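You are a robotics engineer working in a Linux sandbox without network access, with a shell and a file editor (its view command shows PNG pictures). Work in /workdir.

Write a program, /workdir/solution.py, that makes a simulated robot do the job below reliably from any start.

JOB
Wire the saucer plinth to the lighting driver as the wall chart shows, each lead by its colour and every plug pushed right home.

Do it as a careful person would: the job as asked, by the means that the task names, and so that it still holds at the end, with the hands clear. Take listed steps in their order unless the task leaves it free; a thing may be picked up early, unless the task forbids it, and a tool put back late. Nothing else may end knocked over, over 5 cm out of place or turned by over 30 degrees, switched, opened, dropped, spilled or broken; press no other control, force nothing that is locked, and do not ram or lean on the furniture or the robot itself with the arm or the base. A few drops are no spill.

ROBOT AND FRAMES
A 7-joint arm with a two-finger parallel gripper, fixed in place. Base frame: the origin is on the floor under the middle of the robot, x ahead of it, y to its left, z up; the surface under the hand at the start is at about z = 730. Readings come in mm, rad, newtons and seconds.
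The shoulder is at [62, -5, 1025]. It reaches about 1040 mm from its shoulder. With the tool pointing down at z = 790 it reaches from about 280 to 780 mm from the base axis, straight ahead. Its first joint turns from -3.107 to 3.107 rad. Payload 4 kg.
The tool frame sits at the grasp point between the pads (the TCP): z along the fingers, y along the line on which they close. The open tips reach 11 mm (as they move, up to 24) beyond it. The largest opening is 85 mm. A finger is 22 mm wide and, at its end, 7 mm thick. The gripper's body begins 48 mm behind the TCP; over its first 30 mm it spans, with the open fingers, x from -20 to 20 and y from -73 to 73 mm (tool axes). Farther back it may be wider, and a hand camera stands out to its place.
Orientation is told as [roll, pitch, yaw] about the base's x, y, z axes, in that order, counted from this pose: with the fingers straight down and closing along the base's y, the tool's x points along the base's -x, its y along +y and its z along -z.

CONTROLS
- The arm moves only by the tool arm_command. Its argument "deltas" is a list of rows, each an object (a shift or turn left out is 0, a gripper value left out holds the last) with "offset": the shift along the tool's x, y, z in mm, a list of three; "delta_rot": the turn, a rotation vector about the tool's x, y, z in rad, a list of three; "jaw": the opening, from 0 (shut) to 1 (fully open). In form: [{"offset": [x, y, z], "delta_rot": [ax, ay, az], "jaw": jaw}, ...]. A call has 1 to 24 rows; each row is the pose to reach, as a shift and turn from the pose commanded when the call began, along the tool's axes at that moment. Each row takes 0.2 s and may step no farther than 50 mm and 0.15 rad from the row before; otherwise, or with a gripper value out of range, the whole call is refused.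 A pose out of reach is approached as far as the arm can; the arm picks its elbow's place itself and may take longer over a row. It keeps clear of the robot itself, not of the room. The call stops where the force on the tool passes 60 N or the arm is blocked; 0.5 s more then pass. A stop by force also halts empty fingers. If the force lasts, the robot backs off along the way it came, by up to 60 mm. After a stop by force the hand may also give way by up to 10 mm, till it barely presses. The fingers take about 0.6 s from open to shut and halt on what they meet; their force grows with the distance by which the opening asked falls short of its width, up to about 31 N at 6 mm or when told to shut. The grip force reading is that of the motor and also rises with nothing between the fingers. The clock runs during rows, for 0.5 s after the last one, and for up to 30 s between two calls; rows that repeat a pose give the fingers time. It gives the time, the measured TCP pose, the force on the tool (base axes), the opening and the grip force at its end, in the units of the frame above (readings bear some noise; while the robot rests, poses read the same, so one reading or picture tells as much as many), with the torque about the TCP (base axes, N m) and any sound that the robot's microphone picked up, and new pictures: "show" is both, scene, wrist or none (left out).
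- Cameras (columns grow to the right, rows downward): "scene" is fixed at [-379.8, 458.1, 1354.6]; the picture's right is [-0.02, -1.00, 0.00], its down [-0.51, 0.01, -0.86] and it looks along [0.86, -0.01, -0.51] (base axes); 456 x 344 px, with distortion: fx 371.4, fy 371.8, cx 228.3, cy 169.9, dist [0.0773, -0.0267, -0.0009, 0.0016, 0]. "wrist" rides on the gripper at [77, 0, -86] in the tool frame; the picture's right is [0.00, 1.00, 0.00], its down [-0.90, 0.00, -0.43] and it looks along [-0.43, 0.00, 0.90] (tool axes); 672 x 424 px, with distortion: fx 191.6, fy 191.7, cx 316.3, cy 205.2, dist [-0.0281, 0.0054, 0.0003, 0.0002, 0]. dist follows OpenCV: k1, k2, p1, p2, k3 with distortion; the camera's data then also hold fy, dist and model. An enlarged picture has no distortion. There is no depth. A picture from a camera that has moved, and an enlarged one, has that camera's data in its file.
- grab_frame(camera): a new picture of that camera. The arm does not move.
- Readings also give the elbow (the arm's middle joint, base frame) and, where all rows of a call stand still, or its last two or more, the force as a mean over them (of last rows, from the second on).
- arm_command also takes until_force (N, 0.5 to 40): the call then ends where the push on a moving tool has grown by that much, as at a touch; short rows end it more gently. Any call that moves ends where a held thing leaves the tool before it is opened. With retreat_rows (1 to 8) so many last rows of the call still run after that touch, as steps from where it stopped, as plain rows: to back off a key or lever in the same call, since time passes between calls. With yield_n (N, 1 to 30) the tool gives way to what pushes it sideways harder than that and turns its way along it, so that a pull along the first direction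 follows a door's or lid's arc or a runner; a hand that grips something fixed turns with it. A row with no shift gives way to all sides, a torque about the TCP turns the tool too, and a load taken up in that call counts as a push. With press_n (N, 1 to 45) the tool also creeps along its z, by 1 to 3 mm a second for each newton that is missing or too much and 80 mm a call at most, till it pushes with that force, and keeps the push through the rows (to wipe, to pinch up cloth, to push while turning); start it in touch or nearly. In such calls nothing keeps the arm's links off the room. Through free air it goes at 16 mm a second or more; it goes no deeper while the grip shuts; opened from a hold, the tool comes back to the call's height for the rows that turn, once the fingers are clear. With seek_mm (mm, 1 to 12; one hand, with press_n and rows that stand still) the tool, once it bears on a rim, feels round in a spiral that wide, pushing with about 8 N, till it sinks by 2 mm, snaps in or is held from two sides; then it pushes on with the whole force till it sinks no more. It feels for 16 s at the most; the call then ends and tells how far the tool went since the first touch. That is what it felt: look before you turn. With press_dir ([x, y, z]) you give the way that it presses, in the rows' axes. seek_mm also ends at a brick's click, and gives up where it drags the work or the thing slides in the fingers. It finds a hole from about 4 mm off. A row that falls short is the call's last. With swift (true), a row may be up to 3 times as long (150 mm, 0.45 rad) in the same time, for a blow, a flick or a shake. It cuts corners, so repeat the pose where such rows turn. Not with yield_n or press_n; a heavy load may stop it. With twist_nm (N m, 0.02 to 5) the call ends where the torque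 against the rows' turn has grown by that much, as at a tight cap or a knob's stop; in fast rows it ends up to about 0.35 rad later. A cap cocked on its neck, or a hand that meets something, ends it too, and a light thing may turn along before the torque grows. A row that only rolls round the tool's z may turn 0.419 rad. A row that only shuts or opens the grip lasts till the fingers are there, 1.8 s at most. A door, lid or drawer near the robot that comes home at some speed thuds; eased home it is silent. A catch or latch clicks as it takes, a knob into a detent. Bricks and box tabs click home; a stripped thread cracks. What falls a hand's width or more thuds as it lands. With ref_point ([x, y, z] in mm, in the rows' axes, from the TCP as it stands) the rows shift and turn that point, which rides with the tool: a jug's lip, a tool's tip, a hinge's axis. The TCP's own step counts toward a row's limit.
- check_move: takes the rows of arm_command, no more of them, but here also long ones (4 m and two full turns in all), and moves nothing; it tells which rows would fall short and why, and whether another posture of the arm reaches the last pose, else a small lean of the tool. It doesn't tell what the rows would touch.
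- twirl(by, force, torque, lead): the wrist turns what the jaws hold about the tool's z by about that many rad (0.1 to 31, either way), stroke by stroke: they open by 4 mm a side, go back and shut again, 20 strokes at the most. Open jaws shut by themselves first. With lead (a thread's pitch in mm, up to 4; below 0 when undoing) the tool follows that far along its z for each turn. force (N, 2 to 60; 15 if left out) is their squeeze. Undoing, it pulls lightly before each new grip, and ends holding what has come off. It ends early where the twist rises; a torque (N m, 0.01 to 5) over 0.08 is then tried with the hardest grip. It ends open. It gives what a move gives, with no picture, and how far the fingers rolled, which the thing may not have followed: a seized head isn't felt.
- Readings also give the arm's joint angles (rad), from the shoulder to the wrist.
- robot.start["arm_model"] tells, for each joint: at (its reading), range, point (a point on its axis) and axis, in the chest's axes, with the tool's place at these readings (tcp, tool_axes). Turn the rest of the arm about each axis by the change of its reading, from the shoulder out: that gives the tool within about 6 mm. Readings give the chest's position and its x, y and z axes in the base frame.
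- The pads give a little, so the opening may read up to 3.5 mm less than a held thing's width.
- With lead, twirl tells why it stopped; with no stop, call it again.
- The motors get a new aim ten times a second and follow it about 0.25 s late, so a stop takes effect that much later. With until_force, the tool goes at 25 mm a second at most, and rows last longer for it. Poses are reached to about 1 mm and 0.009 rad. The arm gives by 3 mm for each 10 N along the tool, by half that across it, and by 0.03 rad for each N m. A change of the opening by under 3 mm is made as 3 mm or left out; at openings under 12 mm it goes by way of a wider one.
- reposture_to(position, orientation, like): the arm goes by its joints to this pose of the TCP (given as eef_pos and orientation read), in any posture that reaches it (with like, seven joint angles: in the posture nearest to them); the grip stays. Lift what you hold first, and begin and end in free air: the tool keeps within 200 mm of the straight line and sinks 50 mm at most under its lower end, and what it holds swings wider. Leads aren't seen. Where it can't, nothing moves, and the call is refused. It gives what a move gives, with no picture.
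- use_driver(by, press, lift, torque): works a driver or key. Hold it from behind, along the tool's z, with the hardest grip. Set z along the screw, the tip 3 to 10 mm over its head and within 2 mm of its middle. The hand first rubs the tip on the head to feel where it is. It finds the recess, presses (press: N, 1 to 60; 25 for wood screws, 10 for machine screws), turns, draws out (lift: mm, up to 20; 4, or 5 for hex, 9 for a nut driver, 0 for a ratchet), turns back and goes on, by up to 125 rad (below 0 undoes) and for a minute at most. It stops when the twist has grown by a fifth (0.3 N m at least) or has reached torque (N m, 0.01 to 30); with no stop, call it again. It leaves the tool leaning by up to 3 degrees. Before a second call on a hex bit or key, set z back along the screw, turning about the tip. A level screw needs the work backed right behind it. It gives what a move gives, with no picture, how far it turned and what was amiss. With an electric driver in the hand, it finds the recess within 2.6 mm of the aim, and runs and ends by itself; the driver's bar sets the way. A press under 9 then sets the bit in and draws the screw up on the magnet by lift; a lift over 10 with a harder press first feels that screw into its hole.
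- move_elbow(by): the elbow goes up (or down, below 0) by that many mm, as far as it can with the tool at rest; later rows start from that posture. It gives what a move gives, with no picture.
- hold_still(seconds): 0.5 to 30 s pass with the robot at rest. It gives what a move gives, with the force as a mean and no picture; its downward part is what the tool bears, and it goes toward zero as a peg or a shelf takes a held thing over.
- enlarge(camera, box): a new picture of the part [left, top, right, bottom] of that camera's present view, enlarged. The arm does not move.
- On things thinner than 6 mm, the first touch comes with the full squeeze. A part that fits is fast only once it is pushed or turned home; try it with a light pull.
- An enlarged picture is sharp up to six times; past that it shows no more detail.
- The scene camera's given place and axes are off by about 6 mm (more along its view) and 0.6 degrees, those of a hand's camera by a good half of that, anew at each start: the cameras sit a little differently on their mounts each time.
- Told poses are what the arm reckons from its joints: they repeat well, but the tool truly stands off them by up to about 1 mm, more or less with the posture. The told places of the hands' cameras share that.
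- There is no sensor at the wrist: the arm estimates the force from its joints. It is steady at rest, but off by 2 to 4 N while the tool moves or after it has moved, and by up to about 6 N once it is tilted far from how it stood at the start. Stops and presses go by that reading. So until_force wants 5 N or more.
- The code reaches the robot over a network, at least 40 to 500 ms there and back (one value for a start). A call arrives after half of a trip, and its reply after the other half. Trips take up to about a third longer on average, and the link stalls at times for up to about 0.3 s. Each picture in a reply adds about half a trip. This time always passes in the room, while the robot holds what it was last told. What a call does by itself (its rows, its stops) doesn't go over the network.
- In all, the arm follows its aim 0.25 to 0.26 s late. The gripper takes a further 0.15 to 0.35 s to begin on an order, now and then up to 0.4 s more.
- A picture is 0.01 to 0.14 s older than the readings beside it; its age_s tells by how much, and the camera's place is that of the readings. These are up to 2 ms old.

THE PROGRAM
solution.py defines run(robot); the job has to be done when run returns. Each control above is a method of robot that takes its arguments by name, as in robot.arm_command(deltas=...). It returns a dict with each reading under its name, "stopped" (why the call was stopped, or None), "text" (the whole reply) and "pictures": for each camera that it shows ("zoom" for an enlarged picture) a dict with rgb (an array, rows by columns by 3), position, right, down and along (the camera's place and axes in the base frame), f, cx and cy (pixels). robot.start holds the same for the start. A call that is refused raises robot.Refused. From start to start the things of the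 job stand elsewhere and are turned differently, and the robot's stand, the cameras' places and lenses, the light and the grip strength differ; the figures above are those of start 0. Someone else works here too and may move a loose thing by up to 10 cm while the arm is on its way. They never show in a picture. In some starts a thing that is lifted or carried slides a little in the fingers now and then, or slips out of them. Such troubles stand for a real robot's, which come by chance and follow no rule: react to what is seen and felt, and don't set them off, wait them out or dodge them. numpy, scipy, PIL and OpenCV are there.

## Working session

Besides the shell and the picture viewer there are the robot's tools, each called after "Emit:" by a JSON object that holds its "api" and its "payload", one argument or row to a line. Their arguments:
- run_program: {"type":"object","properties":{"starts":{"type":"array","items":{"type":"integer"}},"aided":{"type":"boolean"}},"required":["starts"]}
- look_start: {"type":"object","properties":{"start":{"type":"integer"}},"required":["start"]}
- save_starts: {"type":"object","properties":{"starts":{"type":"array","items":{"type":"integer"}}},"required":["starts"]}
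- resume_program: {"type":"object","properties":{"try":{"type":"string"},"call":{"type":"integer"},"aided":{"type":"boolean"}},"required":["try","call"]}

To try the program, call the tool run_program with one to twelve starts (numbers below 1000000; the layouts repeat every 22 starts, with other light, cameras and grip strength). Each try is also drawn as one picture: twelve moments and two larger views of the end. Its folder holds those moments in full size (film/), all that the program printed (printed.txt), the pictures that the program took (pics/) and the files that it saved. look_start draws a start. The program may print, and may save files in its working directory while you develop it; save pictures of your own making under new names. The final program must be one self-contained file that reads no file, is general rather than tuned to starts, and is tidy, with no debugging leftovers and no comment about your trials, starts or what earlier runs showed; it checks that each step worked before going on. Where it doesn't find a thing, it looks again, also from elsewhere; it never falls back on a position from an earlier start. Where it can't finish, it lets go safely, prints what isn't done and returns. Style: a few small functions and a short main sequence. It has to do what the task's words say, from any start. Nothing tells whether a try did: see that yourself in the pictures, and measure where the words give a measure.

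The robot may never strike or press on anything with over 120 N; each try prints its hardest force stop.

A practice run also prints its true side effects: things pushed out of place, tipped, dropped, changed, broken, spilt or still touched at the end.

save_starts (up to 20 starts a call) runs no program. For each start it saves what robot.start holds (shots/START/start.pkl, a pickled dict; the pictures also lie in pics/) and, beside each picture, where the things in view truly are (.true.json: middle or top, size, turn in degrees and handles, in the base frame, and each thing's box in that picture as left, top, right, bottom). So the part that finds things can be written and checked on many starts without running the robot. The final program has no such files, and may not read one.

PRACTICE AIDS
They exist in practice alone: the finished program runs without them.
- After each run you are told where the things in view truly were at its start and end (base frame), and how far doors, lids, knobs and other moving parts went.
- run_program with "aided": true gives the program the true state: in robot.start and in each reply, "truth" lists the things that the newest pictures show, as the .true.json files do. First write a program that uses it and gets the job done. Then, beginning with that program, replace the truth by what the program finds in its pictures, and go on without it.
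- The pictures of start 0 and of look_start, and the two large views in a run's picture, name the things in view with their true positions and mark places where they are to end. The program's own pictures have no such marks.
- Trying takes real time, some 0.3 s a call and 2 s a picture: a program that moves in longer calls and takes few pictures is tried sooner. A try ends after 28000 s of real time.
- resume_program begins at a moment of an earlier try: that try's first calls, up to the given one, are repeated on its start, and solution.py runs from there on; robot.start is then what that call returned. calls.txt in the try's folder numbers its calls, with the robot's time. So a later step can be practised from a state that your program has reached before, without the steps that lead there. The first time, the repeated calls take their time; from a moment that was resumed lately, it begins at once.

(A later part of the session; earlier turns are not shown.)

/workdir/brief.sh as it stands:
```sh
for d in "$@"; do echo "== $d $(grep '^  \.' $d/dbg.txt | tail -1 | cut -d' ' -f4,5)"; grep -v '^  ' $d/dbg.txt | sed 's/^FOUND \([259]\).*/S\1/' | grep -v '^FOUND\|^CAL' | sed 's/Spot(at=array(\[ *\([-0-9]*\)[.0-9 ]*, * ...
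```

Emit:
{"api": "run_program", "payload": {
  "starts": [159,161,166,171,175,157,160,162]
}}

```text
start 159: the program ran to its end; ended at 843 s after 420 calls; force stops 0; side effects: none; picture: runs/024_start159/film.png
truly, at the start (base frame, mm): green lead middle [27.0, 599.0, 733.0]; green plug middle [75.0, 717.0, 736.0], turned -31.0 degrees; green plug middle [106.0, 692.0, 736.0], turned -30.0 degrees; red lead middle [44.0, 514.0, 733.0]; red plug middle [116.0, 616.0, 736.0], turned -42.0 degrees; red plug middle [142.0, 588.0, 736.0], turned -49.0 degrees; white lead middle [149.0, 417.0, 732.0]; white plug middle [184.0, 537.0, 736.0], turned -25.0 degrees; white plug middle [220.0, 520.0, 736.0], turned -25.0 degrees; blue lead middle [268.0, 349.0, 734.0]; blue plug middle [307.0, 468.0, 736.0], turned -27.0 degrees; blue plug middle [342.0, 448.0, 736.0], turned -28.0 degrees; yellow lead middle [337.0, 310.0, 734.0]; yellow plug middle [435.0, 385.0, 736.0], turned -61.0 degrees; yellow plug middle [455.0, 351.0, 736.0], turned -61.0 degrees; spacer middle [403.0, 177.0, 743.0], turned -45.0 degrees
truly, at the end (base frame, mm): green lead middle [252.0, 465.0, 742.0]; green plug middle [210.0, 640.0, 756.0], turned -44.0 degrees; green plug middle [417.0, 432.0, 756.0], turned -44.0 degrees; red lead middle [162.0, 554.0, 741.0]; red plug middle [129.0, 721.0, 756.0], turned -45.0 degrees; red plug middle [336.0, 514.0, 756.0], turned -46.0 degrees; white lead middle [214.0, 475.0, 738.0]; white plug middle [236.0, 614.0, 756.0], turned -45.0 degrees; white plug middle [363.0, 487.0, 756.0], turned -46.0 degrees; blue lead middle [214.0, 519.0, 745.0]; blue plug middle [156.0, 694.0, 756.0], turned -44.0 degrees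; blue plug middle [390.0, 460.0, 756.0], turned -46.0 degrees; yellow lead middle [201.0, 512.0, 746.0]; yellow plug middle [183.0, 667.0, 756.0], turned -45.0 degrees; yellow plug middle [310.0, 540.0, 756.0], turned -45.0 degrees
All five leads are wired and every plug is home.

start 161: the program ran to its end; ended at 2198 s after 1135 calls; force stops 0; side effects: none; picture: runs/024_start161/film.png
truly, at the start (base frame, mm): green lead middle [398.0, 471.0, 733.0]; green plug middle [520.0, 444.0, 736.0], turned -112.0 degrees; green plug middle [505.0, 407.0, 736.0], turned -111.0 degrees; red lead middle [354.0, 366.0, 733.0]; red plug middle [478.0, 364.0, 736.0], turned -100.0 degrees; red plug middle [471.0, 325.0, 736.0], turned -100.0 degrees; white lead middle [321.0, 290.0, 732.0]; white plug middle [444.0, 270.0, 736.0], turned -108.0 degrees; white plug middle [432.0, 232.0, 736.0], turned -108.0 degrees; blue lead middle [358.0, 110.0, 733.0]; blue plug middle [487.0, 140.0, 736.0], turned -84.0 degrees; blue plug middle [474.0, 102.0, 736.0], turned -84.0 degrees; yellow lead middle [389.0, 53.0, 733.0]; yellow plug middle [512.0, 41.0, 736.0], turned -103.0 degrees; yellow plug middle [503.0, 2.0, 736.0], turned -103.0 degrees; rover middle [260.0, 623.0, 746.0], turned -82.0 degrees
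truly, at the end (base frame, mm): green lead middle [461.0, 155.0, 745.0]; green plug middle [550.0, 305.0, 756.0], turned -90.0 degrees; green plug middle [551.0, 11.0, 756.0], turned -91.0 degrees; red lead middle [465.0, 291.0, 748.0]; red plug middle [551.0, 419.0, 756.0], turned -90.0 degrees; red plug middle [551.0, 125.0, 756.0], turned -91.0 degrees; white lead middle [447.0, 193.0, 741.0]; white plug middle [551.0, 267.0, 756.0], turned -90.0 degrees; white plug middle [551.0, 87.0, 756.0], turned -90.0 degrees; blue lead middle [475.0, 229.0, 753.0]; blue plug middle [551.0, 50.0, 756.0], turned -92.0 degrees; blue plug middle [551.0, 381.0, 755.0], turned 90.0 degrees; yellow lead middle [446.0, 280.0, 746.0]; yellow plug middle [551.0, 343.0, 756.0], turned -90.0 degrees; yellow plug middle [551.0, 163.0, 756.0], turned -90.0 degrees
All five leads are wired and every plug is home.

start 166: the program ran to its end; ended at 795 s after 449 calls; force stops 0; side effects: none; picture: runs/024_start166/film.png
truly, at the start (base frame, mm): green lead middle [15.0, 527.0, 733.0]; green plug middle [105.0, 613.0, 736.0], turned -56.0 degrees; green plug middle [128.0, 580.0, 736.0], turned -56.0 degrees; red lead middle [117.0, 510.0, 733.0]; red plug middle [186.0, 614.0, 736.0], turned -43.0 degrees; red plug middle [216.0, 586.0, 736.0], turned -43.0 degrees; white lead middle [188.0, 360.0, 733.0]; white plug middle [238.0, 476.0, 736.0], turned -32.0 degrees; white plug middle [269.0, 451.0, 736.0], turned -34.0 degrees; blue lead middle [235.0, 300.0, 733.0]; blue plug middle [338.0, 369.0, 736.0], turned -61.0 degrees; blue plug middle [355.0, 333.0, 736.0], turned -66.0 degrees; yellow lead middle [351.0, 196.0, 732.0]; yellow plug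 middle [435.0, 288.0, 736.0], turned -52.0 degrees; yellow plug middle [460.0, 256.0, 736.0], turned -52.0 degrees; spacer middle [474.0, 106.0, 743.0], turned -45.0 degrees
truly, at the end (base frame, mm): green lead middle [317.0, 400.0, 744.0]; green plug middle [280.0, 570.0, 756.0], turned -45.0 degrees; green plug middle [488.0, 362.0, 756.0], turned -45.0 degrees; red lead middle [237.0, 480.0, 742.0]; red plug middle [200.0, 651.0, 756.0], turned -45.0 degrees; red plug middle [407.0, 443.0, 756.0], turned -46.0 degrees; white lead middle [287.0, 405.0, 740.0]; white plug middle [307.0, 543.0, 756.0], turned -45.0 degrees; white plug middle [434.0, 416.0, 756.0], turned -45.0 degrees; blue lead middle [288.0, 450.0, 745.0]; blue plug middle [226.0, 624.0, 756.0], turned -45.0 degrees; blue plug middle [461.0, 389.0, 756.0], turned -46.0 degrees; yellow lead middle [237.0, 451.0, 742.0]; yellow plug middle [253.0, 597.0, 756.0], turned -45.0 degrees; yellow plug middle [381.0, 470.0, 756.0], turned -45.0 degrees
All five leads are wired and every plug is home.

start 171: the program ran to its end; ended at 848 s after 403 calls; force stops 0; side effects: none; picture: runs/024_start171/film.png
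truly, at the start (base frame, mm): green lead middle [-15.0, 599.0, 733.0]; green plug middle [68.0, 692.0, 736.0], turned -51.0 degrees; green plug middle [93.0, 661.0, 736.0], turned -51.0 degrees; red lead middle [94.0, 504.0, 733.0]; red plug middle [196.0, 575.0, 736.0], turned -64.0 degrees; red plug middle [213.0, 539.0, 736.0], turned -64.0 degrees; white lead middle [173.0, 385.0, 732.0]; white plug middle [246.0, 486.0, 736.0], turned -45.0 degrees; white plug middle [274.0, 457.0, 736.0], turned -45.0 degrees; blue lead middle [285.0, 290.0, 733.0]; blue plug middle [311.0, 411.0, 736.0], turned -23.0 degrees; blue plug middle [349.0, 398.0, 736.0], turned -20.0 degrees; yellow lead middle [269.0, 253.0, 734.0]; yellow plug middle [351.0, 343.0, 736.0], turned -55.0 degrees; yellow plug middle [381.0, 311.0, 736.0], turned -48.0 degrees; rover middle [-186.0, 624.0, 746.0], turned -37.0 degrees
truly, at the end (base frame, mm): green lead middle [282.0, 434.0, 744.0]; green plug middle [245.0, 605.0, 755.0], turned -45.0 degrees; green plug middle [452.0, 398.0, 756.0], turned -46.0 degrees; red lead middle [207.0, 515.0, 742.0]; red plug middle [164.0, 686.0, 756.0], turned -43.0 degrees; red plug middle [372.0, 478.0, 756.0], turned -46.0 degrees; white lead middle [244.0, 457.0, 739.0]; white plug middle [272.0, 579.0, 756.0], turned -45.0 degrees; white plug middle [398.0, 451.0, 756.0], turned -46.0 degrees; blue lead middle [251.0, 487.0, 744.0]; blue plug middle [191.0, 659.0, 756.0], turned -45.0 degrees; blue plug middle [425.0, 424.0, 756.0], turned -46.0 degrees; yellow lead middle [210.0, 481.0, 740.0]; yellow plug middle [218.0, 632.0, 756.0], turned -45.0 degrees; yellow plug middle [345.0, 505.0, 756.0], turned -45.0 degrees
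All five leads are wired and every plug is home.

start 175: the program ran to its end; ended at 698 s after 400 calls; force stops 0; side effects: none; picture: runs/024_start175/film.png
truly, at the start (base frame, mm): green lead middle [39.0, 545.0, 733.0]; green plug middle [109.0, 648.0, 736.0], turned -43.0 degrees; green plug middle [138.0, 620.0, 736.0], turned -43.0 degrees; red lead middle [96.0, 484.0, 733.0]; red plug middle [190.0, 565.0, 736.0], turned -58.0 degrees; red plug middle [211.0, 531.0, 736.0], turned -58.0 degrees; white lead middle [174.0, 458.0, 732.0]; white plug middle [276.0, 529.0, 736.0], turned -64.0 degrees; white plug middle [293.0, 493.0, 736.0], turned -64.0 degrees; blue lead middle [290.0, 289.0, 735.0]; blue plug middle [314.0, 411.0, 736.0], turned -23.0 degrees; blue plug middle [352.0, 397.0, 736.0], turned -22.0 degrees; yellow lead middle [268.0, 268.0, 733.0]; yellow plug middle [376.0, 327.0, 737.0], turned -72.0 degrees; yellow plug middle [391.0, 289.0, 736.0], turned -66.0 degrees; spacer middle [484.0, 187.0, 743.0], turned -45.0 degrees
truly, at the end (base frame, mm): green lead middle [282.0, 435.0, 744.0]; green plug middle [245.0, 605.0, 756.0], turned -45.0 degrees; green plug middle [453.0, 398.0, 756.0], turned -45.0 degrees; red lead middle [198.0, 520.0, 742.0]; red plug middle [164.0, 686.0, 756.0], turned -45.0 degrees; red plug middle [372.0, 478.0, 756.0], turned -46.0 degrees; white lead middle [250.0, 443.0, 738.0]; white plug middle [272.0, 578.0, 756.0], turned -45.0 degrees; white plug middle [398.0, 451.0, 756.0], turned -47.0 degrees; blue lead middle [247.0, 486.0, 744.0]; blue plug middle [191.0, 659.0, 756.0], turned -44.0 degrees; blue plug middle [425.0, 425.0, 755.0], turned -47.0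 degrees; yellow lead middle [203.0, 486.0, 742.0]; yellow plug middle [218.0, 632.0, 756.0], turned -45.0 degrees; yellow plug middle [345.0, 505.0, 756.0], turned -45.0 degrees
All five leads are wired and every plug is home.

start 157: the program ran to its end; ended at 918 s after 469 calls; force stops 0; side effects: none; picture: runs/024_start157/film.png
truly, at the start (base frame, mm): green lead middle [76.0, 514.0, 733.0]; green plug middle [162.0, 605.0, 736.0], turned -53.0 degrees; green plug middle [186.0, 573.0, 736.0], turned -53.0 degrees; red lead middle [143.0, 409.0, 733.0]; red plug middle [214.0, 510.0, 736.0], turned -50.0 degrees; red plug middle [246.0, 481.0, 736.0], turned -41.0 degrees; white lead middle [207.0, 427.0, 733.0]; white plug middle [316.0, 489.0, 736.0], turned -65.0 degrees; white plug middle [328.0, 453.0, 736.0], turned -71.0 degrees; blue lead middle [273.0, 255.0, 733.0]; blue plug middle [325.0, 372.0, 736.0], turned -33.0 degrees; blue plug middle [352.0, 345.0, 736.0], turned -35.0 degrees; yellow lead middle [301.0, 207.0, 733.0]; yellow plug middle [374.0, 302.0, 736.0], turned -41.0 degrees; yellow plug middle [401.0, 285.0, 736.0], turned -46.0 degrees; crew cabin middle [-23.0, 716.0, 775.0], turned -45.0 degrees
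truly, at the end (base frame, mm): green lead middle [310.0, 406.0, 742.0]; green plug middle [280.0, 570.0, 756.0], turned -45.0 degrees; green plug middle [488.0, 362.0, 756.0], turned -46.0 degrees; red lead middle [241.0, 484.0, 743.0]; red plug middle [200.0, 650.0, 756.0], turned -44.0 degrees; red plug middle [407.0, 443.0, 756.0], turned -46.0 degrees; white lead middle [285.0, 415.0, 744.0]; white plug middle [307.0, 543.0, 756.0], turned -45.0 degrees; white plug middle [434.0, 416.0, 756.0], turned -45.0 degrees; blue lead middle [287.0, 446.0, 743.0]; blue plug middle [227.0, 624.0, 756.0], turned -44.0 degrees; blue plug middle [461.0, 389.0, 756.0], turned -46.0 degrees; yellow lead middle [257.0, 442.0, 747.0]; yellow plug middle [253.0, 597.0, 756.0], turned -45.0 degrees; yellow plug middle [380.0, 469.0, 756.0], turned -45.0 degrees
All five leads are wired and every plug is home.

start 160: the program ran to its end; ended at 756 s after 339 calls; force stops 0; side effects: none; picture: runs/024_start160/film.png
truly, at the start (base frame, mm): green lead middle [22.0, 558.0, 733.0]; green plug middle [68.0, 673.0, 736.0], turned -31.0 degrees; green plug middle [103.0, 652.0, 736.0], turned -31.0 degrees; red lead middle [137.0, 447.0, 733.0]; red plug middle [194.0, 557.0, 736.0], turned -37.0 degrees; red plug middle [227.0, 534.0, 736.0], turned -37.0 degrees; white lead middle [174.0, 400.0, 732.0]; white plug middle [253.0, 496.0, 736.0], turned -49.0 degrees; white plug middle [280.0, 466.0, 736.0], turned -49.0 degrees; blue lead middle [257.0, 365.0, 732.0]; blue plug middle [346.0, 452.0, 736.0], turned -55.0 degrees; blue plug middle [369.0, 419.0, 736.0], turned -55.0 degrees; yellow lead middle [358.0, 216.0, 732.0]; yellow plug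 middle [377.0, 339.0, 736.0], turned -18.0 degrees; yellow plug middle [415.0, 326.0, 736.0], turned -18.0 degrees
truly, at the end (base frame, mm): green lead middle [282.0, 435.0, 745.0]; green plug middle [245.0, 605.0, 757.0], turned -45.0 degrees; green plug middle [453.0, 398.0, 756.0], turned -45.0 degrees; red lead middle [208.0, 516.0, 742.0]; red plug middle [164.0, 686.0, 756.0], turned -46.0 degrees; red plug middle [372.0, 478.0, 756.0], turned -46.0 degrees; white lead middle [254.0, 435.0, 740.0]; white plug middle [272.0, 578.0, 756.0], turned -44.0 degrees; white plug middle [399.0, 451.0, 756.0], turned -46.0 degrees; blue lead middle [258.0, 482.0, 743.0]; blue plug middle [191.0, 659.0, 756.0], turned -45.0 degrees; blue plug middle [426.0, 424.0, 756.0], turned -46.0 degrees; yellow lead middle [202.0, 486.0, 741.0]; yellow plug middle [218.0, 632.0, 756.0], turned -44.0 degrees; yellow plug middle [345.0, 505.0, 756.0], turned -45.0 degrees
All five leads are wired and every plug is home.

start 162: the program ran to its end; ended at 779 s after 412 calls; force stops 0; side effects: none; picture: runs/024_start162/film.png
truly, at the start (base frame, mm): green lead middle [108.0, 522.0, 733.0]; green plug middle [130.0, 644.0, 736.0], turned -20.0 degrees; green plug middle [167.0, 631.0, 736.0], turned -20.0 degrees; red lead middle [166.0, 494.0, 733.0]; red plug middle [249.0, 584.0, 736.0], turned -37.0 degrees; red plug middle [274.0, 556.0, 736.0], turned -54.0 degrees; white lead middle [220.0, 398.0, 732.0]; white plug middle [307.0, 488.0, 736.0], turned -53.0 degrees; white plug middle [331.0, 456.0, 736.0], turned -53.0 degrees; blue lead middle [361.0, 339.0, 733.0]; blue plug middle [421.0, 447.0, 736.0], turned -37.0 degrees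; blue plug middle [453.0, 424.0, 736.0], turned -43.0 degrees; yellow lead middle [367.0, 279.0, 733.0]; yellow plug middle [479.0, 333.0, 736.0], turned -73.0 degrees; yellow plug middle [490.0, 295.0, 736.0], turned -73.0 degrees
truly, at the end (base frame, mm): green lead middle [350.0, 440.0, 746.0]; green plug middle [315.0, 605.0, 756.0], turned -45.0 degrees; green plug middle [523.0, 398.0, 756.0], turned -46.0 degrees; red lead middle [271.0, 517.0, 741.0]; red plug middle [235.0, 685.0, 756.0], turned -43.0 degrees; red plug middle [443.0, 478.0, 756.0], turned -45.0 degrees; white lead middle [322.0, 438.0, 738.0]; white plug middle [342.0, 578.0, 756.0], turned -45.0 degrees; white plug middle [470.0, 451.0, 756.0], turned -45.0 degrees; blue lead middle [320.0, 486.0, 744.0]; blue plug middle [262.0, 659.0, 756.0], turned -44.0 degrees; blue plug middle [496.0, 425.0, 756.0], turned -46.0 degrees; yellow lead middle [302.0, 485.0, 750.0]; yellow plug middle [289.0, 632.0, 756.0], turned -45.0 degrees; yellow plug middle [416.0, 505.0, 756.0], turned -45.0 degrees
All five leads are wired and every plug is home.
```

```bash
cd /workdir && wc -l parts/*.py && sh brief.sh runs/024_start161 | cut -c1-3500
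```

```text
   20 parts/collect.py
  277 parts/core.py
   36 parts/devlog.py
   16 parts/flip.py
  165 parts/plugs.py
  101 parts/plugs_t.py
  381 parts/work.py
  996 total
== runs/024_start161 1134 2197.5
ORDER wbryg|b h0.1 0.83 33.2|CLEAR draw 57 @ 33 by 49|w6.1|r h-0.1 0.92 33.7|CLEAR draw 57 @ 33 by 55|w6.1|y h-0.2 0.92 34.3|CLEAR draw 57 @ 33 by 55|w6.1|g h-0.3 0.91 34.4|CLEAR draw 57 @ 33 by 55|w2.0|g h-0.3 0.9 40.5|CLEAR draw 57 @ 33 by 55|w6.1|w h-0.3 0.89 35.1|w h-0.3 0.89 33.7|P -1.7; w h-0.2 0.89 67.8|P 0.8; ORDER bryg|y h-0.2 0.92 39.1|CLEAR draw 51 @ 33 by 47|w6.1|b h0.0 0.9 37.3|b h0.3 0.9 13.7|CLEAR nose 38 50 20 @ 16 by 14|LANDED [0.11 0.45 5.8 ]|w20.1|b h0.3 0.9 13.5|CLEAR draw 38 40 18 @ 122 by 68|w2.4|b h0.1 0.91 9.0|CLEAR draw 50 34 13 @ 101 by 45|w1.7|b h0.0 0.9 37.3|P 0.3; b h0.2 0.9 10.7|CLEAR draw 50 31 32 @ 92 by 82|w2.0|S2|S5|b h-0.2 0.9 10.4|CLEAR aside 48 30 50 @ 51 by 50|w2.0|b h-0.1 0.88 10.7|CLEAR aside 48 29 50 @ 39 by 47|w2.7|S2|S5|b h-0.1 0.71 5.1|CLEAR draw 47 17 42 @ 93 by 45|w2.4|S2|S5|b h-0.2 0.84 10.2|CLEAR aside 37 14 48 @ 58 by 50|w2.0|S2|S5|b h-0.2 0.9 10.2|CLEAR nose 39 27 20 @ 8 by 63|LANDED [ 0.72  0.01 11.9 ]|w20.1|S2|S5|b h-0.2 0.89 10.3|CLEAR draw 39 21 36 @ 88 by 21|TAUT|w0.0|S2|S5|b h-0.0 0.82 10.4|CLEAR nose 29 21 18 @ 8 by 54|LANDED [ 0.16  0.29 12.  ]|w20.1|S2|S5|ORDER yrg|r h-0.1 0.89 44.2|CLEAR draw 57 @ 33 by 55|w6.1|S2|S5|y h-0.2 0.92 52.7|y h-0.4 0.92 15.0|CLEAR nose 9 55 24 @ 8 by 17|w13.3|y h-0.4 0.92 20.9|LANDED [ 0.05 -0.28 10.81]|S2|S5|y h-0.4 0.92 20.0|CLEAR nose 38 55 47 @ 12 by 16|w12.9|y h-0.4 0.92 27.9|P -0.9; y h-1.1 0.91 34.1|P 0.8; ORDER rg|r h-0.0 0.82 0.0|CLEAR draw 57 27 48 @ 33 by 55|w6.1|S2|S5|r h-0.1 0.88 43.2|P -0.5; S2|S5|r h-0.3 0.78 16.5|CLEAR draw 57 23 49 @ 33 by 51|w6.1|S2|S5|r h-1.5 0.78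 19.7|P 3.6; S2|ORDER g|g h-0.5 0.9 64.6|g h-0.7 0.74 6.9|CLEAR draw 57 14 52 @ 33 by 56|w2.4|g h-0.5 0.9 51.6|P -0.2; g h1.1 0.86 16.1|CLEAR nose 38 55 52 @ 12 by 23|w12.9|g h1.2 0.86 24.9|P -1.0
GAPS r0.5 b-44.2! y0.2 g-0.0 w0.5 r0.5 b0.5 y0.5 g0.3 w0.5|REPRESS blue 0|S2|ORDER b|S2|b h-1.3 0.76 0.0|CLEAR aside -2 22 51 @ 30 by 44|TAUT|w1.4|b h-1.2 0.79 8.2|CLEAR aside -4 14 39 @ 57 by 6|LANDED [1.15 2.25 4.4 ]|w16.3|b h-1.3 0.89 16.1|CLEAR nose -8 28 40 @ 8 by 56|LANDED [ 1.18 -1.57  7.2 ]|w20.4|b h-1.4 0.91 17.9|NOCARRY 3 13.3 [-2.3, -2.9, -1.4]|b h-1.0 0.87 11.9|CLEAR aside -4 33 46 @ 45 by 20|w2.0|b h-1.0 0.82 10.1|CLEAR nose -1 32 41 @ 8 by 39|LANDED [1.34 1.06 3.8 ]|w20.1|b h-1.0 0.78 10.9|CLEAR aside 7 18 41 @ 55 by 11|w1.7|b h-1.0 0.84 10.6|CLEAR aside 6 21 48 @ 69 by 39|TAUT|w2.4|b h-0.8 0.83 9.8|CLEAR draw 13 27 42 @ 38 by 65|TAUT|w2.0|b h-0.5 0.91 15.4|LANDED [2.65 1.29 4.07]|b h-0.5 0.86 9.1|CLEAR nose 14 29 51 @ 16 by 30|w13.3|S2|b h-0.6 0.91 17.0|P 10.0?|P 9.6?|P 8.2?|LAID
GAPS r0.7 b-44.2! y0.5 g0.7 w0.5 r1.0 b0.8 y1.3 g0.5 w0.5|REPRESS blue 0|REPRESS red 1|P -0.3?|PP -4.2?|REPRESS yellow 1|P -0.3?|PP -0.9?|ORDER b|b h0.3 0.85 9.3|CLEAR aside 31 30 41 @ 35 by 10|w1.7|b h0.2 0.83 6.6|CLEAR nose 21 34 41 @ 12 by 21|w12.9|b h0.3 0.78 15.7|CLEAR aside 17 38 41 @ 41 by 9|w1.7|b h0.4 0.89 13.7|CLEAR aside 17 29 39 @ 33 by 8|LANDED [2.15 0.61 6.8 ]|w15.3|b h0.4 0.9 11.0|CLEAR aside -6 21 39 @ 53 by 9|LANDED [ 4.83 -0.8   9.4 ]|w15.6|b h0.4 0.89 13.7|CLEAR nose -6 36 39 @ 16 by 53|TAUT|w13.3|b h0.5 0.79 1.0|CLEAR draw 28 26 51 @ 62 by 85|w3.1|b h0.3 0.84 10.6|CLEAR draw 56 6 52 @ 48 by 70|w2.0|S2|S5|b h1.4 0.82 250.0|P -1.4
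GAPS r0.5 b0.0 y1.0 g0.5 w0.0 r0.5 b0.8 y0.5 g0.5 w0.5|REPRESS yellow 0|P 0.0?|PP -0.5?
GAPS r1.0 b0.5 y0.5 g1.0 w0.5 r0.5 b0.5 y0.5 g0.5 w0.5|
```

```bash
cd /workdir && cat parts/core.py
```

```text
"""Wires the saucer plinth to the lighting driver, lead by lead, as the wall chart shows."""
from collections import namedtuple
from itertools import combinations

import cv2
import numpy as np
from scipy.ndimage import map_coordinates
from scipy.optimize import least_squares
from scipy.spatial.transform import Rotation

# The wall chart: the lead in each socket of the driver, 1 to 5, and where it goes on the plinth.
CHART = [("red", "RIM"), ("blue", "DRIVE"), ("yellow", "DOME"), ("green", "BEACON"), ("white", "DECK")]
PLINTH_SOCKETS = ["DOME", "RIM", "DECK", "DRIVE", "BEACON"]

BENCH, BENCH_HALF = 730.0, 325.0            # the bench's height and half its bare width (lengths in mm)
BOX_HALF, SOCKET_Z, PITCH = 100.0, BENCH + 27, 38.0
SAUCER_Z, SAUCER_BACK = BENCH + 120, 107.0
HALF, BODY, PIN, TIP = 6.5, 13.5, 19.0, 23.0    # from a plug's middle to its side, shoulder, pin and ends
REST_Z = BENCH + HALF
OPEN, ROOM = 21.0, 18.5                     # the gap with which the fingers go round a plug, and the room that takes
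NEAREST = 350.0                             # a plug nearer than this to the robot's axis is out of reach
LEAN = np.radians(12)                       # the fingers lean forward by this much, for reach
TAUT = 7.0                                  # newtons that tell of a caught cord, too few to pull a plug out
UP = np.array([0.0, 0.0, 1.0])
TOOL_DOWN = np.diag([-1.0, 1.0, -1.0])

Spot = namedtuple("Spot", "at heading")    # a place, and the way a plug points there


class Stuck(Exception):
    """The job cannot go on."""


# ---------------------------------------------------------------- geometry

def ahead(heading):
    return np.array([np.cos(heading), np.sin(heading), 0.0])


def left(heading):
    return ahead(heading + np.pi / 2)


def behind(spot, distance):
    return Spot(spot.at - distance * ahead(spot.heading), spot.heading)


def wrap(angle):
    return (angle + np.pi) % (2 * np.pi) - np.pi


def level(point, z):
    return np.array([point[0], point[1], z])


def facing(heading, lean=LEAN):
    """Tool axes with the fingers down, leaning forward, and the camera behind them."""
    return Rotation.from_euler("xyz", [0, -lean, heading]).as_matrix() @ TOOL_DOWN


def grid(origin, first, second, extent, step):
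    """Points of a plane: rows run along `first`, columns along `second`."""
    a = np.arange(extent[0], extent[1] + step / 2, step)
    b = np.arange(extent[2], extent[3] + step / 2, step)
    return origin + a[:, None, None] * first + b[None, :, None] * second


def disc(inner, outer):
    y, x = np.mgrid[-outer:outer + 1, -outer:outer + 1]
    mask = (np.hypot(x, y) >= inner) & (np.hypot(x, y) <= outer)
    return (mask / mask.sum()).astype(np.float32)


class View:
    """A picture and its camera; `mount` corrects the camera's told place and axes."""

    def __init__(self, picture, mount=np.zeros(6)):
        self.picture, self.rgb = picture, picture.get("rgb")
        told = np.array([picture["right"], picture["down"], picture["along"]]).T
        self.eye = picture["position"] + told @ mount[:3]
        self.axes = told @ Rotation.from_rotvec(mount[3:]).as_matrix()
        self.centre = np.array([picture["cx"], picture["cy"]])

    def pixel(self, points):
        q = (points - self.eye) @ self.axes
        xy = q[..., :2] / np.maximum(q[..., 2:], 1)
        k1, k2 = self.picture.get("dist", (0, 0))[:2]
        r2 = np.minimum((xy ** 2).sum(-1, keepdims=True), 5)
        return self.centre + self.picture["f"] * xy * (1 + k1 * r2 + k2 * r2 ** 2)

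    def colours(self, points):
        uv = self.pixel(points).astype(np.float32)
        return cv2.remap(self.rgb, uv[..., 0], uv[..., 1], cv2.INTER_LINEAR).astype(np.float32)

    def slide(self, points, z):
        """Moves points along their lines of sight to the height z."""
        ray = points - self.eye
        return self.eye + ray * (z - self.eye[2]) / ray[..., 2:]


# ---------------------------------------------------------------- the arm

class Hand:
    """Moves the tool to poses in the base frame and takes pictures with its camera."""

    def __init__(self, robot):
        self.robot, self.mount, self.lean = robot, np.zeros(6), LEAN
        self.note(robot.start)
        self.aim, self.aim_axes = self.at, self.axes
        self.lens = robot.start["pictures"]["wrist"]
        camera = View(self.lens)
        self.eye = self.axes.T @ (camera.eye - self.at)
        self.eye_axes = self.axes.T @ camera.axes

    def note(self, reply):
        self.reply, self.at = reply, np.array(reply["eef_pos"], float)
        self.axes = Rotation.from_euler("xyz", reply["orientation"]).as_matrix() @ TOOL_DOWN

    def move(self, to=None, axes=None, gap=None, step=48, rest=0, **options):
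        """Goes in a straight line; tells whether it got about there without a stop."""
        to = self.aim if to is None else to
        axes = self.aim_axes if axes is None else axes
        shift = self.aim_axes.T @ (to - self.aim)
        turn = Rotation.from_matrix(self.aim_axes.T @ axes).as_rotvec()
        count = int(np.clip(max(np.linalg.norm(shift) / step, np.linalg.norm(turn) / 0.135) + 1, 1, 24 - rest))
        parts = [k / count for k in range(1, count + 1)] + [1.0] * rest
        jaw = {} if gap is None else {"jaw": gap / 85}
        rows = [dict(offset=list(shift * k), delta_rot=list(turn * k), **jaw) for k in parts]
        self.note(self.robot.arm_command(deltas=rows, **options))
        pushing = not self.reply["stopped"] and np.linalg.norm(self.reply["force"]) > 2 * TAUT
        tilt = Rotation.from_matrix(axes.T @ self.axes).magnitude()
        self.aim = to if pushing or np.linalg.norm(to - self.at) < 1.3 else self.at
        self.aim_axes = axes if pushing or tilt < 0.01 else self.axes
        return not self.reply["stopped"] and np.linalg.norm(to - self.at) < 12

    def tow(self, to, axes=None):
        """Moves with a lead in the fingers; tells whether it got there without a cord growing taut."""
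        return self.move(to, axes, step=14, until_force=TAUT) and np.linalg.norm(self.reply["force"]) < 1.5 * TAUT

    def look(self, points):
        """An enlarged picture of the hand camera that takes in these points."""
        axes = self.axes @ self.eye_axes
        plain = dict(self.lens, position=self.at + self.axes @ self.eye, right=axes[:, 0], down=axes[:, 1], along=axes[:, 2])
        size = np.array(self.lens["rgb"].shape[1::-1])
        uv = np.clip(View(plain, self.mount).pixel(np.reshape(points, (-1, 3))), 0, size)
        span = size * np.clip((np.ptp(uv, axis=0) / size).max(), 1 / 6, 0.8)
        corner = np.clip((uv.min(0) + uv.max(0) - span) / 2, 0, size - span)
        box = [int(v) for v in np.r_[corner, corner + span]]
        return View(self.robot.enlarge(camera="wrist", box=box)["pictures"]["zoom"], self.mount)

    def flip_wrist(self, heading):
        """Takes the posture in which the last joint has room to turn either way."""
        for reach, height in ((420, 310), (470, 310), (470, 370), (520, 310), (400, 370)):
            place = level(reach * ahead(heading), BENCH + height)
            self.move(place, gap=85)
            for side in (-1, 1):
                like = [heading + 0.45 * side, 0.45, 0.8 * side, 1.55, 2.8 * side, -1.3, 0.4 * side]
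                try:
                    self.note(self.robot.reposture_to(position=list(place), orientation=[0, 0, heading], like=like))
                except self.robot.Refused:
                    continue
                self.aim, self.aim_axes = place, facing(heading, 0)
                if abs(self.reply["joint angles"][6]) < 1.5:
                    return
        raise Stuck("the wrist cannot take its working posture")


# ---------------------------------------------------------------- the sockets

def find_saucer(view):
    """The place of an orange dome amid a pale disc, or None."""
    points = grid(UP * SAUCER_Z, ahead(0), left(0), (-300, 1000, -1000, 1000), 3)
    rgb = view.colours(points)
    r, g, b = cv2.split(rgb)
    orange = (b < 0.5 * r) & (g < 0.75 * r) & (g > 0.3 * r) & (r > 90)
    pale = (rgb.min(2) > 0.75 * rgb.max(2)) & (g > 90)
    score = cv2.filter2D(np.float32(orange), -1, disc(0, 6)) * cv2.filter2D(np.float32(pale), -1, disc(10, 16))
    return points.reshape(-1, 3)[score.argmax()] if score.max() > 0.6 else None


def search_saucer(hand):
    """Looks for the saucer in the scene picture, else with both cameras from other poses."""
    saucer = find_saucer(View(hand.robot.start["pictures"]["scene"]))
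    for heading in (0.4, 1.0, -0.2, -0.8):
        if saucer is None:
            hand.move(level(470 * ahead(heading), BENCH + 330), facing(heading))
        for camera in ("wrist", "scene"):
            if saucer is None:
                saucer = find_saucer(View(hand.robot.grab_frame(camera=camera)["pictures"][camera]))
    if saucer is None:
        raise Stuck("the saucer plinth was not found")
    return saucer


def find_rings(view, near):
    """Points on the lines of sight to the socket rings on an upright face about `near`."""
    points = grid(near.at, UP, left(near.heading), (-70, 70, -170, 170), 0.5)
    grey = cv2.GaussianBlur(view.colours(points).mean(2), (0, 0), 1)
    ring = cv2.GaussianBlur(np.pad(disc(7, 15), 5), (0, 0), 1.2)
    score = np.pad(cv2.matchTemplate(grey, ring * 1e4, cv2.TM_CCOEFF_NORMED), 20)
    rings = []
    for i, j in np.argwhere((score > 0.6) & (score == cv2.dilate(score, np.ones((21, 21))))):
        weight = np.maximum(score[i - 2:i + 3, j - 2:j + 3] - 0.85 * score[i, j], 0)
        rings.append(np.tensordot(weight, points[i - 2:i + 3, j - 2:j + 3]) / weight.sum())
    return view.slide(np.reshape(rings, (-1, 3)), SOCKET_Z)


def sockets_of(box):
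    return box.at + np.outer(np.arange(2, -3, -1) * PITCH, left(box.heading))


def find_box(view, near):
    """The middle of a row of five rings, or None."""
    rings = find_rings(view, near)
    for a, b in combinations(rings, 2):
        across = (a - b) * np.sign((a - b) @ left(near.heading))
        box = Spot((a + b) / 2, np.arctan2(-across[0], across[1]))
        misses = np.linalg.norm(sockets_of(box)[:, None] - rings, axis=2).min(1)
        if misses.max() < 5 and np.linalg.norm(box.at - near.at) < 110:
            return box
    return None


def view_face(hand, box, turn, back, height, reach):
    heading = box.heading + turn
    hand.move(box.at - back * ahead(heading) + height * UP, facing(heading))
    return hand.look(grid(box.at, UP, left(box.heading), (-20, 20, -reach, reach), 20))


def search_box(hand, guesses, name):
    for guess in guesses:
        for back, height in ((130, 150), (90, 170)):
            box = find_box(view_face(hand, guess, 0, back, height, 170), guess)
            if box:
                return box
    raise Stuck(f"the {name} was not found")


def calibrate(hand, boxes):
    """Looks at both rows of sockets from several sides; fits them and the camera's mount."""
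    sights = []
    for index, box in enumerate(boxes):
        for turn, back, height in ((0.55, 90, 75), (0, 45, 95), (-0.55, 90, 75)):
            view = view_face(hand, box, turn, back, height, 100)
            for ring in find_rings(view, box):
                misses = np.linalg.norm(sockets_of(box) - ring, axis=1)
                if misses.min() < 12:
                    sights.append((index, misses.argmin(), view.picture, view.pixel(ring)))
    if len(sights) < 16:
        raise Stuck("too few sockets were seen")

    def unpack(x):
        return x[:6], [Spot(level(v, SOCKET_Z), v[2]) for v in x[6:].reshape(-1, 3)]

    def errors(x):
        mount, fitted = unpack(x)
        rows = [sockets_of(box) for box in fitted]
        off = [(View(picture, mount).pixel(rows[i][k]) - uv) * 700 / picture["f"] for i, k, picture, uv in sights]
        return np.r_[np.ravel(off), mount[:3] / 3, mount[3:] / 0.006]

    start = np.r_[np.zeros(6), np.ravel([[*box.at[:2], box.heading] for box in boxes])]
    fit = least_squares(errors, start, loss="soft_l1", f_scale=2, x_scale="jac")
    hand.mount, boxes = unpack(fit.x)
    log('CAL', len(sights), hand.mount[:3].round(2), np.degrees(hand.mount[3:]).round(2), 'rms', fit.fun[:-6].std().round(2), [(b.at.round(1), np.degrees(b.heading).round(1)) for b in boxes])  #DBG
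    return boxes


def survey(hand):
    """Finds the plinth by its saucer and the driver beside it; returns (driver, plinth)."""
    saucer = search_saucer(hand)
    heading = np.arctan2(saucer[1], saucer[0])
    hand.flip_wrist(heading)
    turns = [heading, heading + 0.4, heading - 0.4]
    plinth = search_box(hand, [Spot(level(saucer, SOCKET_Z) - SAUCER_BACK * ahead(h), h) for h in turns], "plinth")
    sides = [260, 340, -260, -340]
    driver = search_box(hand, [Spot(plinth.at + s * left(plinth.heading), plinth.heading) for s in sides], "driver")
    return calibrate(hand, [driver, plinth])
```

```bash
cd /workdir && cat parts/plugs.py parts/devlog.py
```

```text
# ---------------------------------------------------------------- seeing plugs and cords

def ramp(value, zero, one):
    return np.clip((value - zero) / (one - zero), 0, 1)


def brush(radius):
    return np.uint8(disc(0, int(radius)) > 0)


def against_wood(rgb, step):
    """Log ratios green/red and blue/green and log brightness, less those of the wood nearby."""
    r, g, b = cv2.split(np.log(cv2.GaussianBlur(rgb, (0, 0), 0.7) + 4))
    tones, usual = np.dstack([g - r, b - g, g]), np.float32([-0.26, -0.45, 5.1])
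    wood = (abs(tones - usual) < (0.24, 0.27, 0.9)).all(2)
    tones -= np.median(tones[wood], axis=0) if wood.mean() > 0.03 else usual
    wood = np.float32((abs(tones) < (0.22, 0.17, 0.8)).all(2))
    nearby, weight = [cv2.GaussianBlur(v, (0, 0), 18 / step) for v in (tones * wood[..., None], wood)]
    return cv2.split(tones - nearby / (weight[..., None] + 0.02))


def paints(rgb, step):
    """For each lead's colour, how much each pixel has it, from 0 to 1."""
    x, y, bright = against_wood(rgb, step)
    lit = ramp(rgb.max(2), 25, 40)
    red = lit * ramp(x, -0.22, -0.42)
    blue = lit * ramp(y, 0.42, 0.6) * ramp(x, 0.05, 0.2) * ramp(y - x, 0.05, 0.2)
    green = lit * ramp(x, 0.25, 0.5) * ramp(y, 0.3, 0.15)
    yellow = lit * ramp(y - 0.6 * x, -0.12, -0.26) * ramp(x, -0.15, -0.05) * ramp(x, 0.42, 0.3)
    glare = cv2.morphologyEx(yellow, cv2.MORPH_CLOSE, brush(HALF / step)) * ramp(bright, -0.02, 0.05) * ramp(y, 0.15, 0.08)
    white = ramp(y, 0.12, 0.24) * ramp(y, 0.6, 0.47) * ramp(x, 0.4, 0.3) * ramp(x, -0.05, 0.03) * ramp(y + bright, 0.05, 0.25)
    not_blue, not_green = [1 - cv2.dilate(paint, brush(2 / step)) for paint in (blue, green)]   # their edges mix with the wood
    return dict(red=red, blue=blue, green=green, yellow=np.maximum(yellow, glare) * not_green, white=white * not_blue)


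def plug_parts():
    """Corner points of a plug's body, sleeve and start of cord; x points along the pin."""
    signs = np.array(np.meshgrid(*[(-1, 1)] * 3)).reshape(3, -1).T
    body = np.vstack([signs * (np.array([BODY, HALF, HALF]) - 1.2 + 1.2 * bulge) for bulge in np.eye(3)])
    turn = np.linspace(0, 2 * np.pi, 12, endpoint=False)
    rims = [np.c_[np.full(12, x), r * np.cos(turn), r * np.sin(turn)] for x, r in ((-BODY, 4.3), (-TIP, 2.8), (-33, 1.5))]
    return body, np.vstack(rims[:2]), np.vstack(rims[1:])


class TopView:
    """A picture laid out on the level plane through `origin`, and the colours in it."""
    PARTS = plug_parts()

    def __init__(self, view, origin, extent, step):
        self.view, self.step, self.z = view, step, origin.at[2]
        self.frame = np.array([ahead(origin.heading), left(origin.heading)])
        self.points = grid(origin.at, *self.frame, extent, step)
        self.rgb = view.colours(self.points)  #DBG
        self.paint = paints(view.colours(self.points), step)

    def about(self, spot):
        """How far each place lies ahead of a spot, and to its left."""
        return (self.points - spot.at) @ ahead(spot.heading), (self.points - spot.at) @ left(spot.heading)

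    def distance(self, point):
        return np.hypot(*self.about(Spot(point, 0)))

    def cells(self, points):
        """The rows and columns under which points in space show."""
        return (self.view.slide(points, self.z) - self.points[0, 0]) @ self.frame.T / self.step

    def sample(self, values, points):
        cells = self.cells(points)
        return map_coordinates(values, cells.reshape(-1, 2).T, order=0).reshape(cells.shape[:-1])

    def best(self, values):
        return self.points.reshape(-1, 3)[values.argmax()]

    def others(self, colour):
        return np.max([paint for name, paint in self.paint.items() if name != colour], axis=0)

    def cover(self, values, plug, grow=1.0):
        """The sum of the values within a plug's outline, and the area of that outline."""
        axes = np.array([ahead(plug.heading), left(plug.heading), UP])
        outlines = [self.cells(plug.at + grow * part @ axes)[:, ::-1] for part in self.PARTS]
        corner = np.floor(np.vstack(outlines).min(0)) - 1
        size = np.int32(np.vstack(outlines).max(0) + 3 - corner)
        mask = np.zeros(4 * size[::-1], np.uint8)
        for outline in outlines:
            cv2.fillConvexPoly(mask, cv2.convexHull(np.int32(((outline - corner) * 4 + 1.5) * 16)), 255, shift=4)
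        mask = cv2.resize(mask, size, interpolation=cv2.INTER_AREA) / 255
        return (mask * cv2.warpAffine(values, np.c_[np.eye(2), -corner], size)).sum(), mask.sum()


def climb(score, start, steps, rounds=4):
    """Pattern search for the best score."""
    best, top = np.array(start, float), score(start)
    for shrink in 0.5 ** np.arange(rounds):
        for _ in range(12):
            tries = [best + sign * shrink * move for move in np.diag(steps) for sign in (-1, 1)]
            scores = [score(x) for x in tries]
            if max(scores) <= top:
                break
            best, top = tries[np.argmax(scores)], max(scores)
    return best


def follow(top, start, colour, steps):
    """Follows a cord backward from a spot, in steps of 5 mm, also a short way under others."""
    track, seen, hidden = [start], top.paint[colour] + 0.5 * top.others(colour), 0
    turns = np.linspace(-0.7, 0.7, 29)
    while len(track) < steps and hidden < 5:
        at, heading = track[-1]
        rays = np.array([at - np.outer(np.arange(3, 16), ahead(heading + turn)) for turn in turns])
        weight = top.sample(seen, rays).mean(1) - 0.2 * abs(turns)
        if weight.max() < 0.25:
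            break
        hidden = hidden + 1 if top.sample(top.paint[colour], rays[weight.argmax(), :5]).mean() < 0.4 else 0
        heading += np.average(turns, weights=np.maximum(weight - 0.85 * weight.max(), 0))
        track.append(Spot(at - 5 * ahead(heading), heading))
    return track


def nearest_cord(top, plug, colour):
    """The colour of the other lead that comes nearest to a plug, and a spot on it there."""
    pin = top.distance(behind(plug, -PIN).at) < 7
    merits = {name: cv2.blur(paint * ~pin, (3, 3)) - top.distance(plug.at) / 80
              for name, paint in top.paint.items() if name != colour}
    other = max(merits, key=lambda name: merits[name].max())
    at, line = top.best(merits[other]), np.arange(-14, 15)
    heading = max(np.arange(0, np.pi, 0.08), key=lambda h: top.sample(top.paint[other], at + np.outer(line, ahead(h))).sum())
    return other, Spot(at, heading)


def fit_plug(top, colour, near):
    """Fits a plug's outline to the patch of its colour at `near`; also tells how well, up to 1."""
    own, other = top.paint[colour], top.others(colour)
    evidence = own - np.clip(1 - own - other, 0, 1)

    def spot(x):
        return Spot(level(x, top.z), wrap(x[2]))

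    def score(x):
        return top.cover(evidence, spot(x))[0]

    heading = max(np.arange(0, 2 * np.pi, 0.2), key=lambda h: score([*near[:2], h]))
    plug = spot(max((climb(score, [*near[:2], h], [2, 2, 0.12]) for h in (heading, heading + np.pi)), key=score))
    (inside, area), (around, wider) = top.cover(own, plug), top.cover(own, plug, 1.6)
    hidden = min(top.cover(other, plug)[0], inside, area - inside)
    corded = len(follow(top, behind(plug, TIP), colour, 4)) / 4
    return plug, corded * ((inside + 0.6 * hidden) / area - 0.5 * (around - inside) / (wider - area))


def find_plugs(top, colour, where):
    """What may be plugs of one colour in a part of a top view, as (plug, how well it fits)."""
    own, radius = top.paint[colour], int(HALF / top.step)
    near, wide, far = [cv2.filter2D(own, -1, disc(0, k * radius), borderType=cv2.BORDER_CONSTANT) for k in (1, 2, 5)]
    density, found = (near + wide) * (far < 0.35) * where, []
    for _ in range(5):
        if density.max() < 0.75:
            break
        peak = top.best(density)
        plug, fit = fit_plug(top, colour, peak)
        along, across = top.about(plug)
        density[(abs(along + 5) < TIP + 5) & (abs(across) < HALF + 2) | (top.distance(peak) < 8)] = 0
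        if top.sample(where, plug.at) and all(np.linalg.norm(plug.at - p.at) > 9 for p, _ in found):
            found.append((plug, fit))
    return sorted(found, key=lambda entry: -entry[1])


import pickle as _pk
_out = []
def log(*a):
    _out.append(' '.join(str(x) for x in a))
class _Spy:
    def __init__(s, robot):
        s._r = robot; s.start = robot.start; s.Refused = robot.Refused; s.log = []; s.tag = ''; s.n = 0
    def __getattr__(s, name):
        f = getattr(s._r, name)
        def call(**kw):
            r = f(**kw); s.n += 1
            for cam, p in r.get('pictures', {}).items():
                s.log.append(dict(cam=cam, n=s.n, tag=s.tag, pic={k: v for k, v in p.items() if k != 'rgb'}, truth=r.get('truth'), hand=getattr(s,'state',lambda:None)()))
                log('  pic', s.n, cam, s.tag, 'index', len(s.log) - 1)
            if 'eef_pos' in r and name not in ('enlarge', 'grab_frame'):
                extra = {k: v for k, v in r.items() if k not in ('time_s','eef_pos','orientation','force','ft_torque','gripper_width','grasp_force','joint angles','elbow','text','pictures','truth','chest position','chest axes','mean force') and not k.startswith('joints allow') and v is not None}
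                log('  .', s.n, r['time_s'], r['eef_pos'], r['orientation'], 'F', r['force'], 'w', r['gripper_width'], r['grasp_force'], 'q', r['joint angles'][3:], {k:str(v)[:70] for k,v in extra.items()} or '', 'OUT OF REACH' if 'out of reach' in r['text'] else '')
            s.last = r
            return r
        return call
_run = run
_Hand_init = Hand.__init__
def _init(self, robot):
    _Hand_init(self, robot)
    robot.state = lambda: dict(at=self.at, axes=self.axes, mount=self.mount, boxes=[tuple(b) for b in getattr(self,'boxes',[])])
Hand.__init__ = _init
def run(robot):
    np.set_printoptions(precision=2, suppress=True, linewidth=200, legacy='1.25')
    spy = _Spy(robot)
    try:
        _run(spy)
    finally:
        _pk.dump(spy.log, open('log.pkl', 'wb'))
        open('dbg.txt', 'w').write('\n'.join(_out) + '\n')
```

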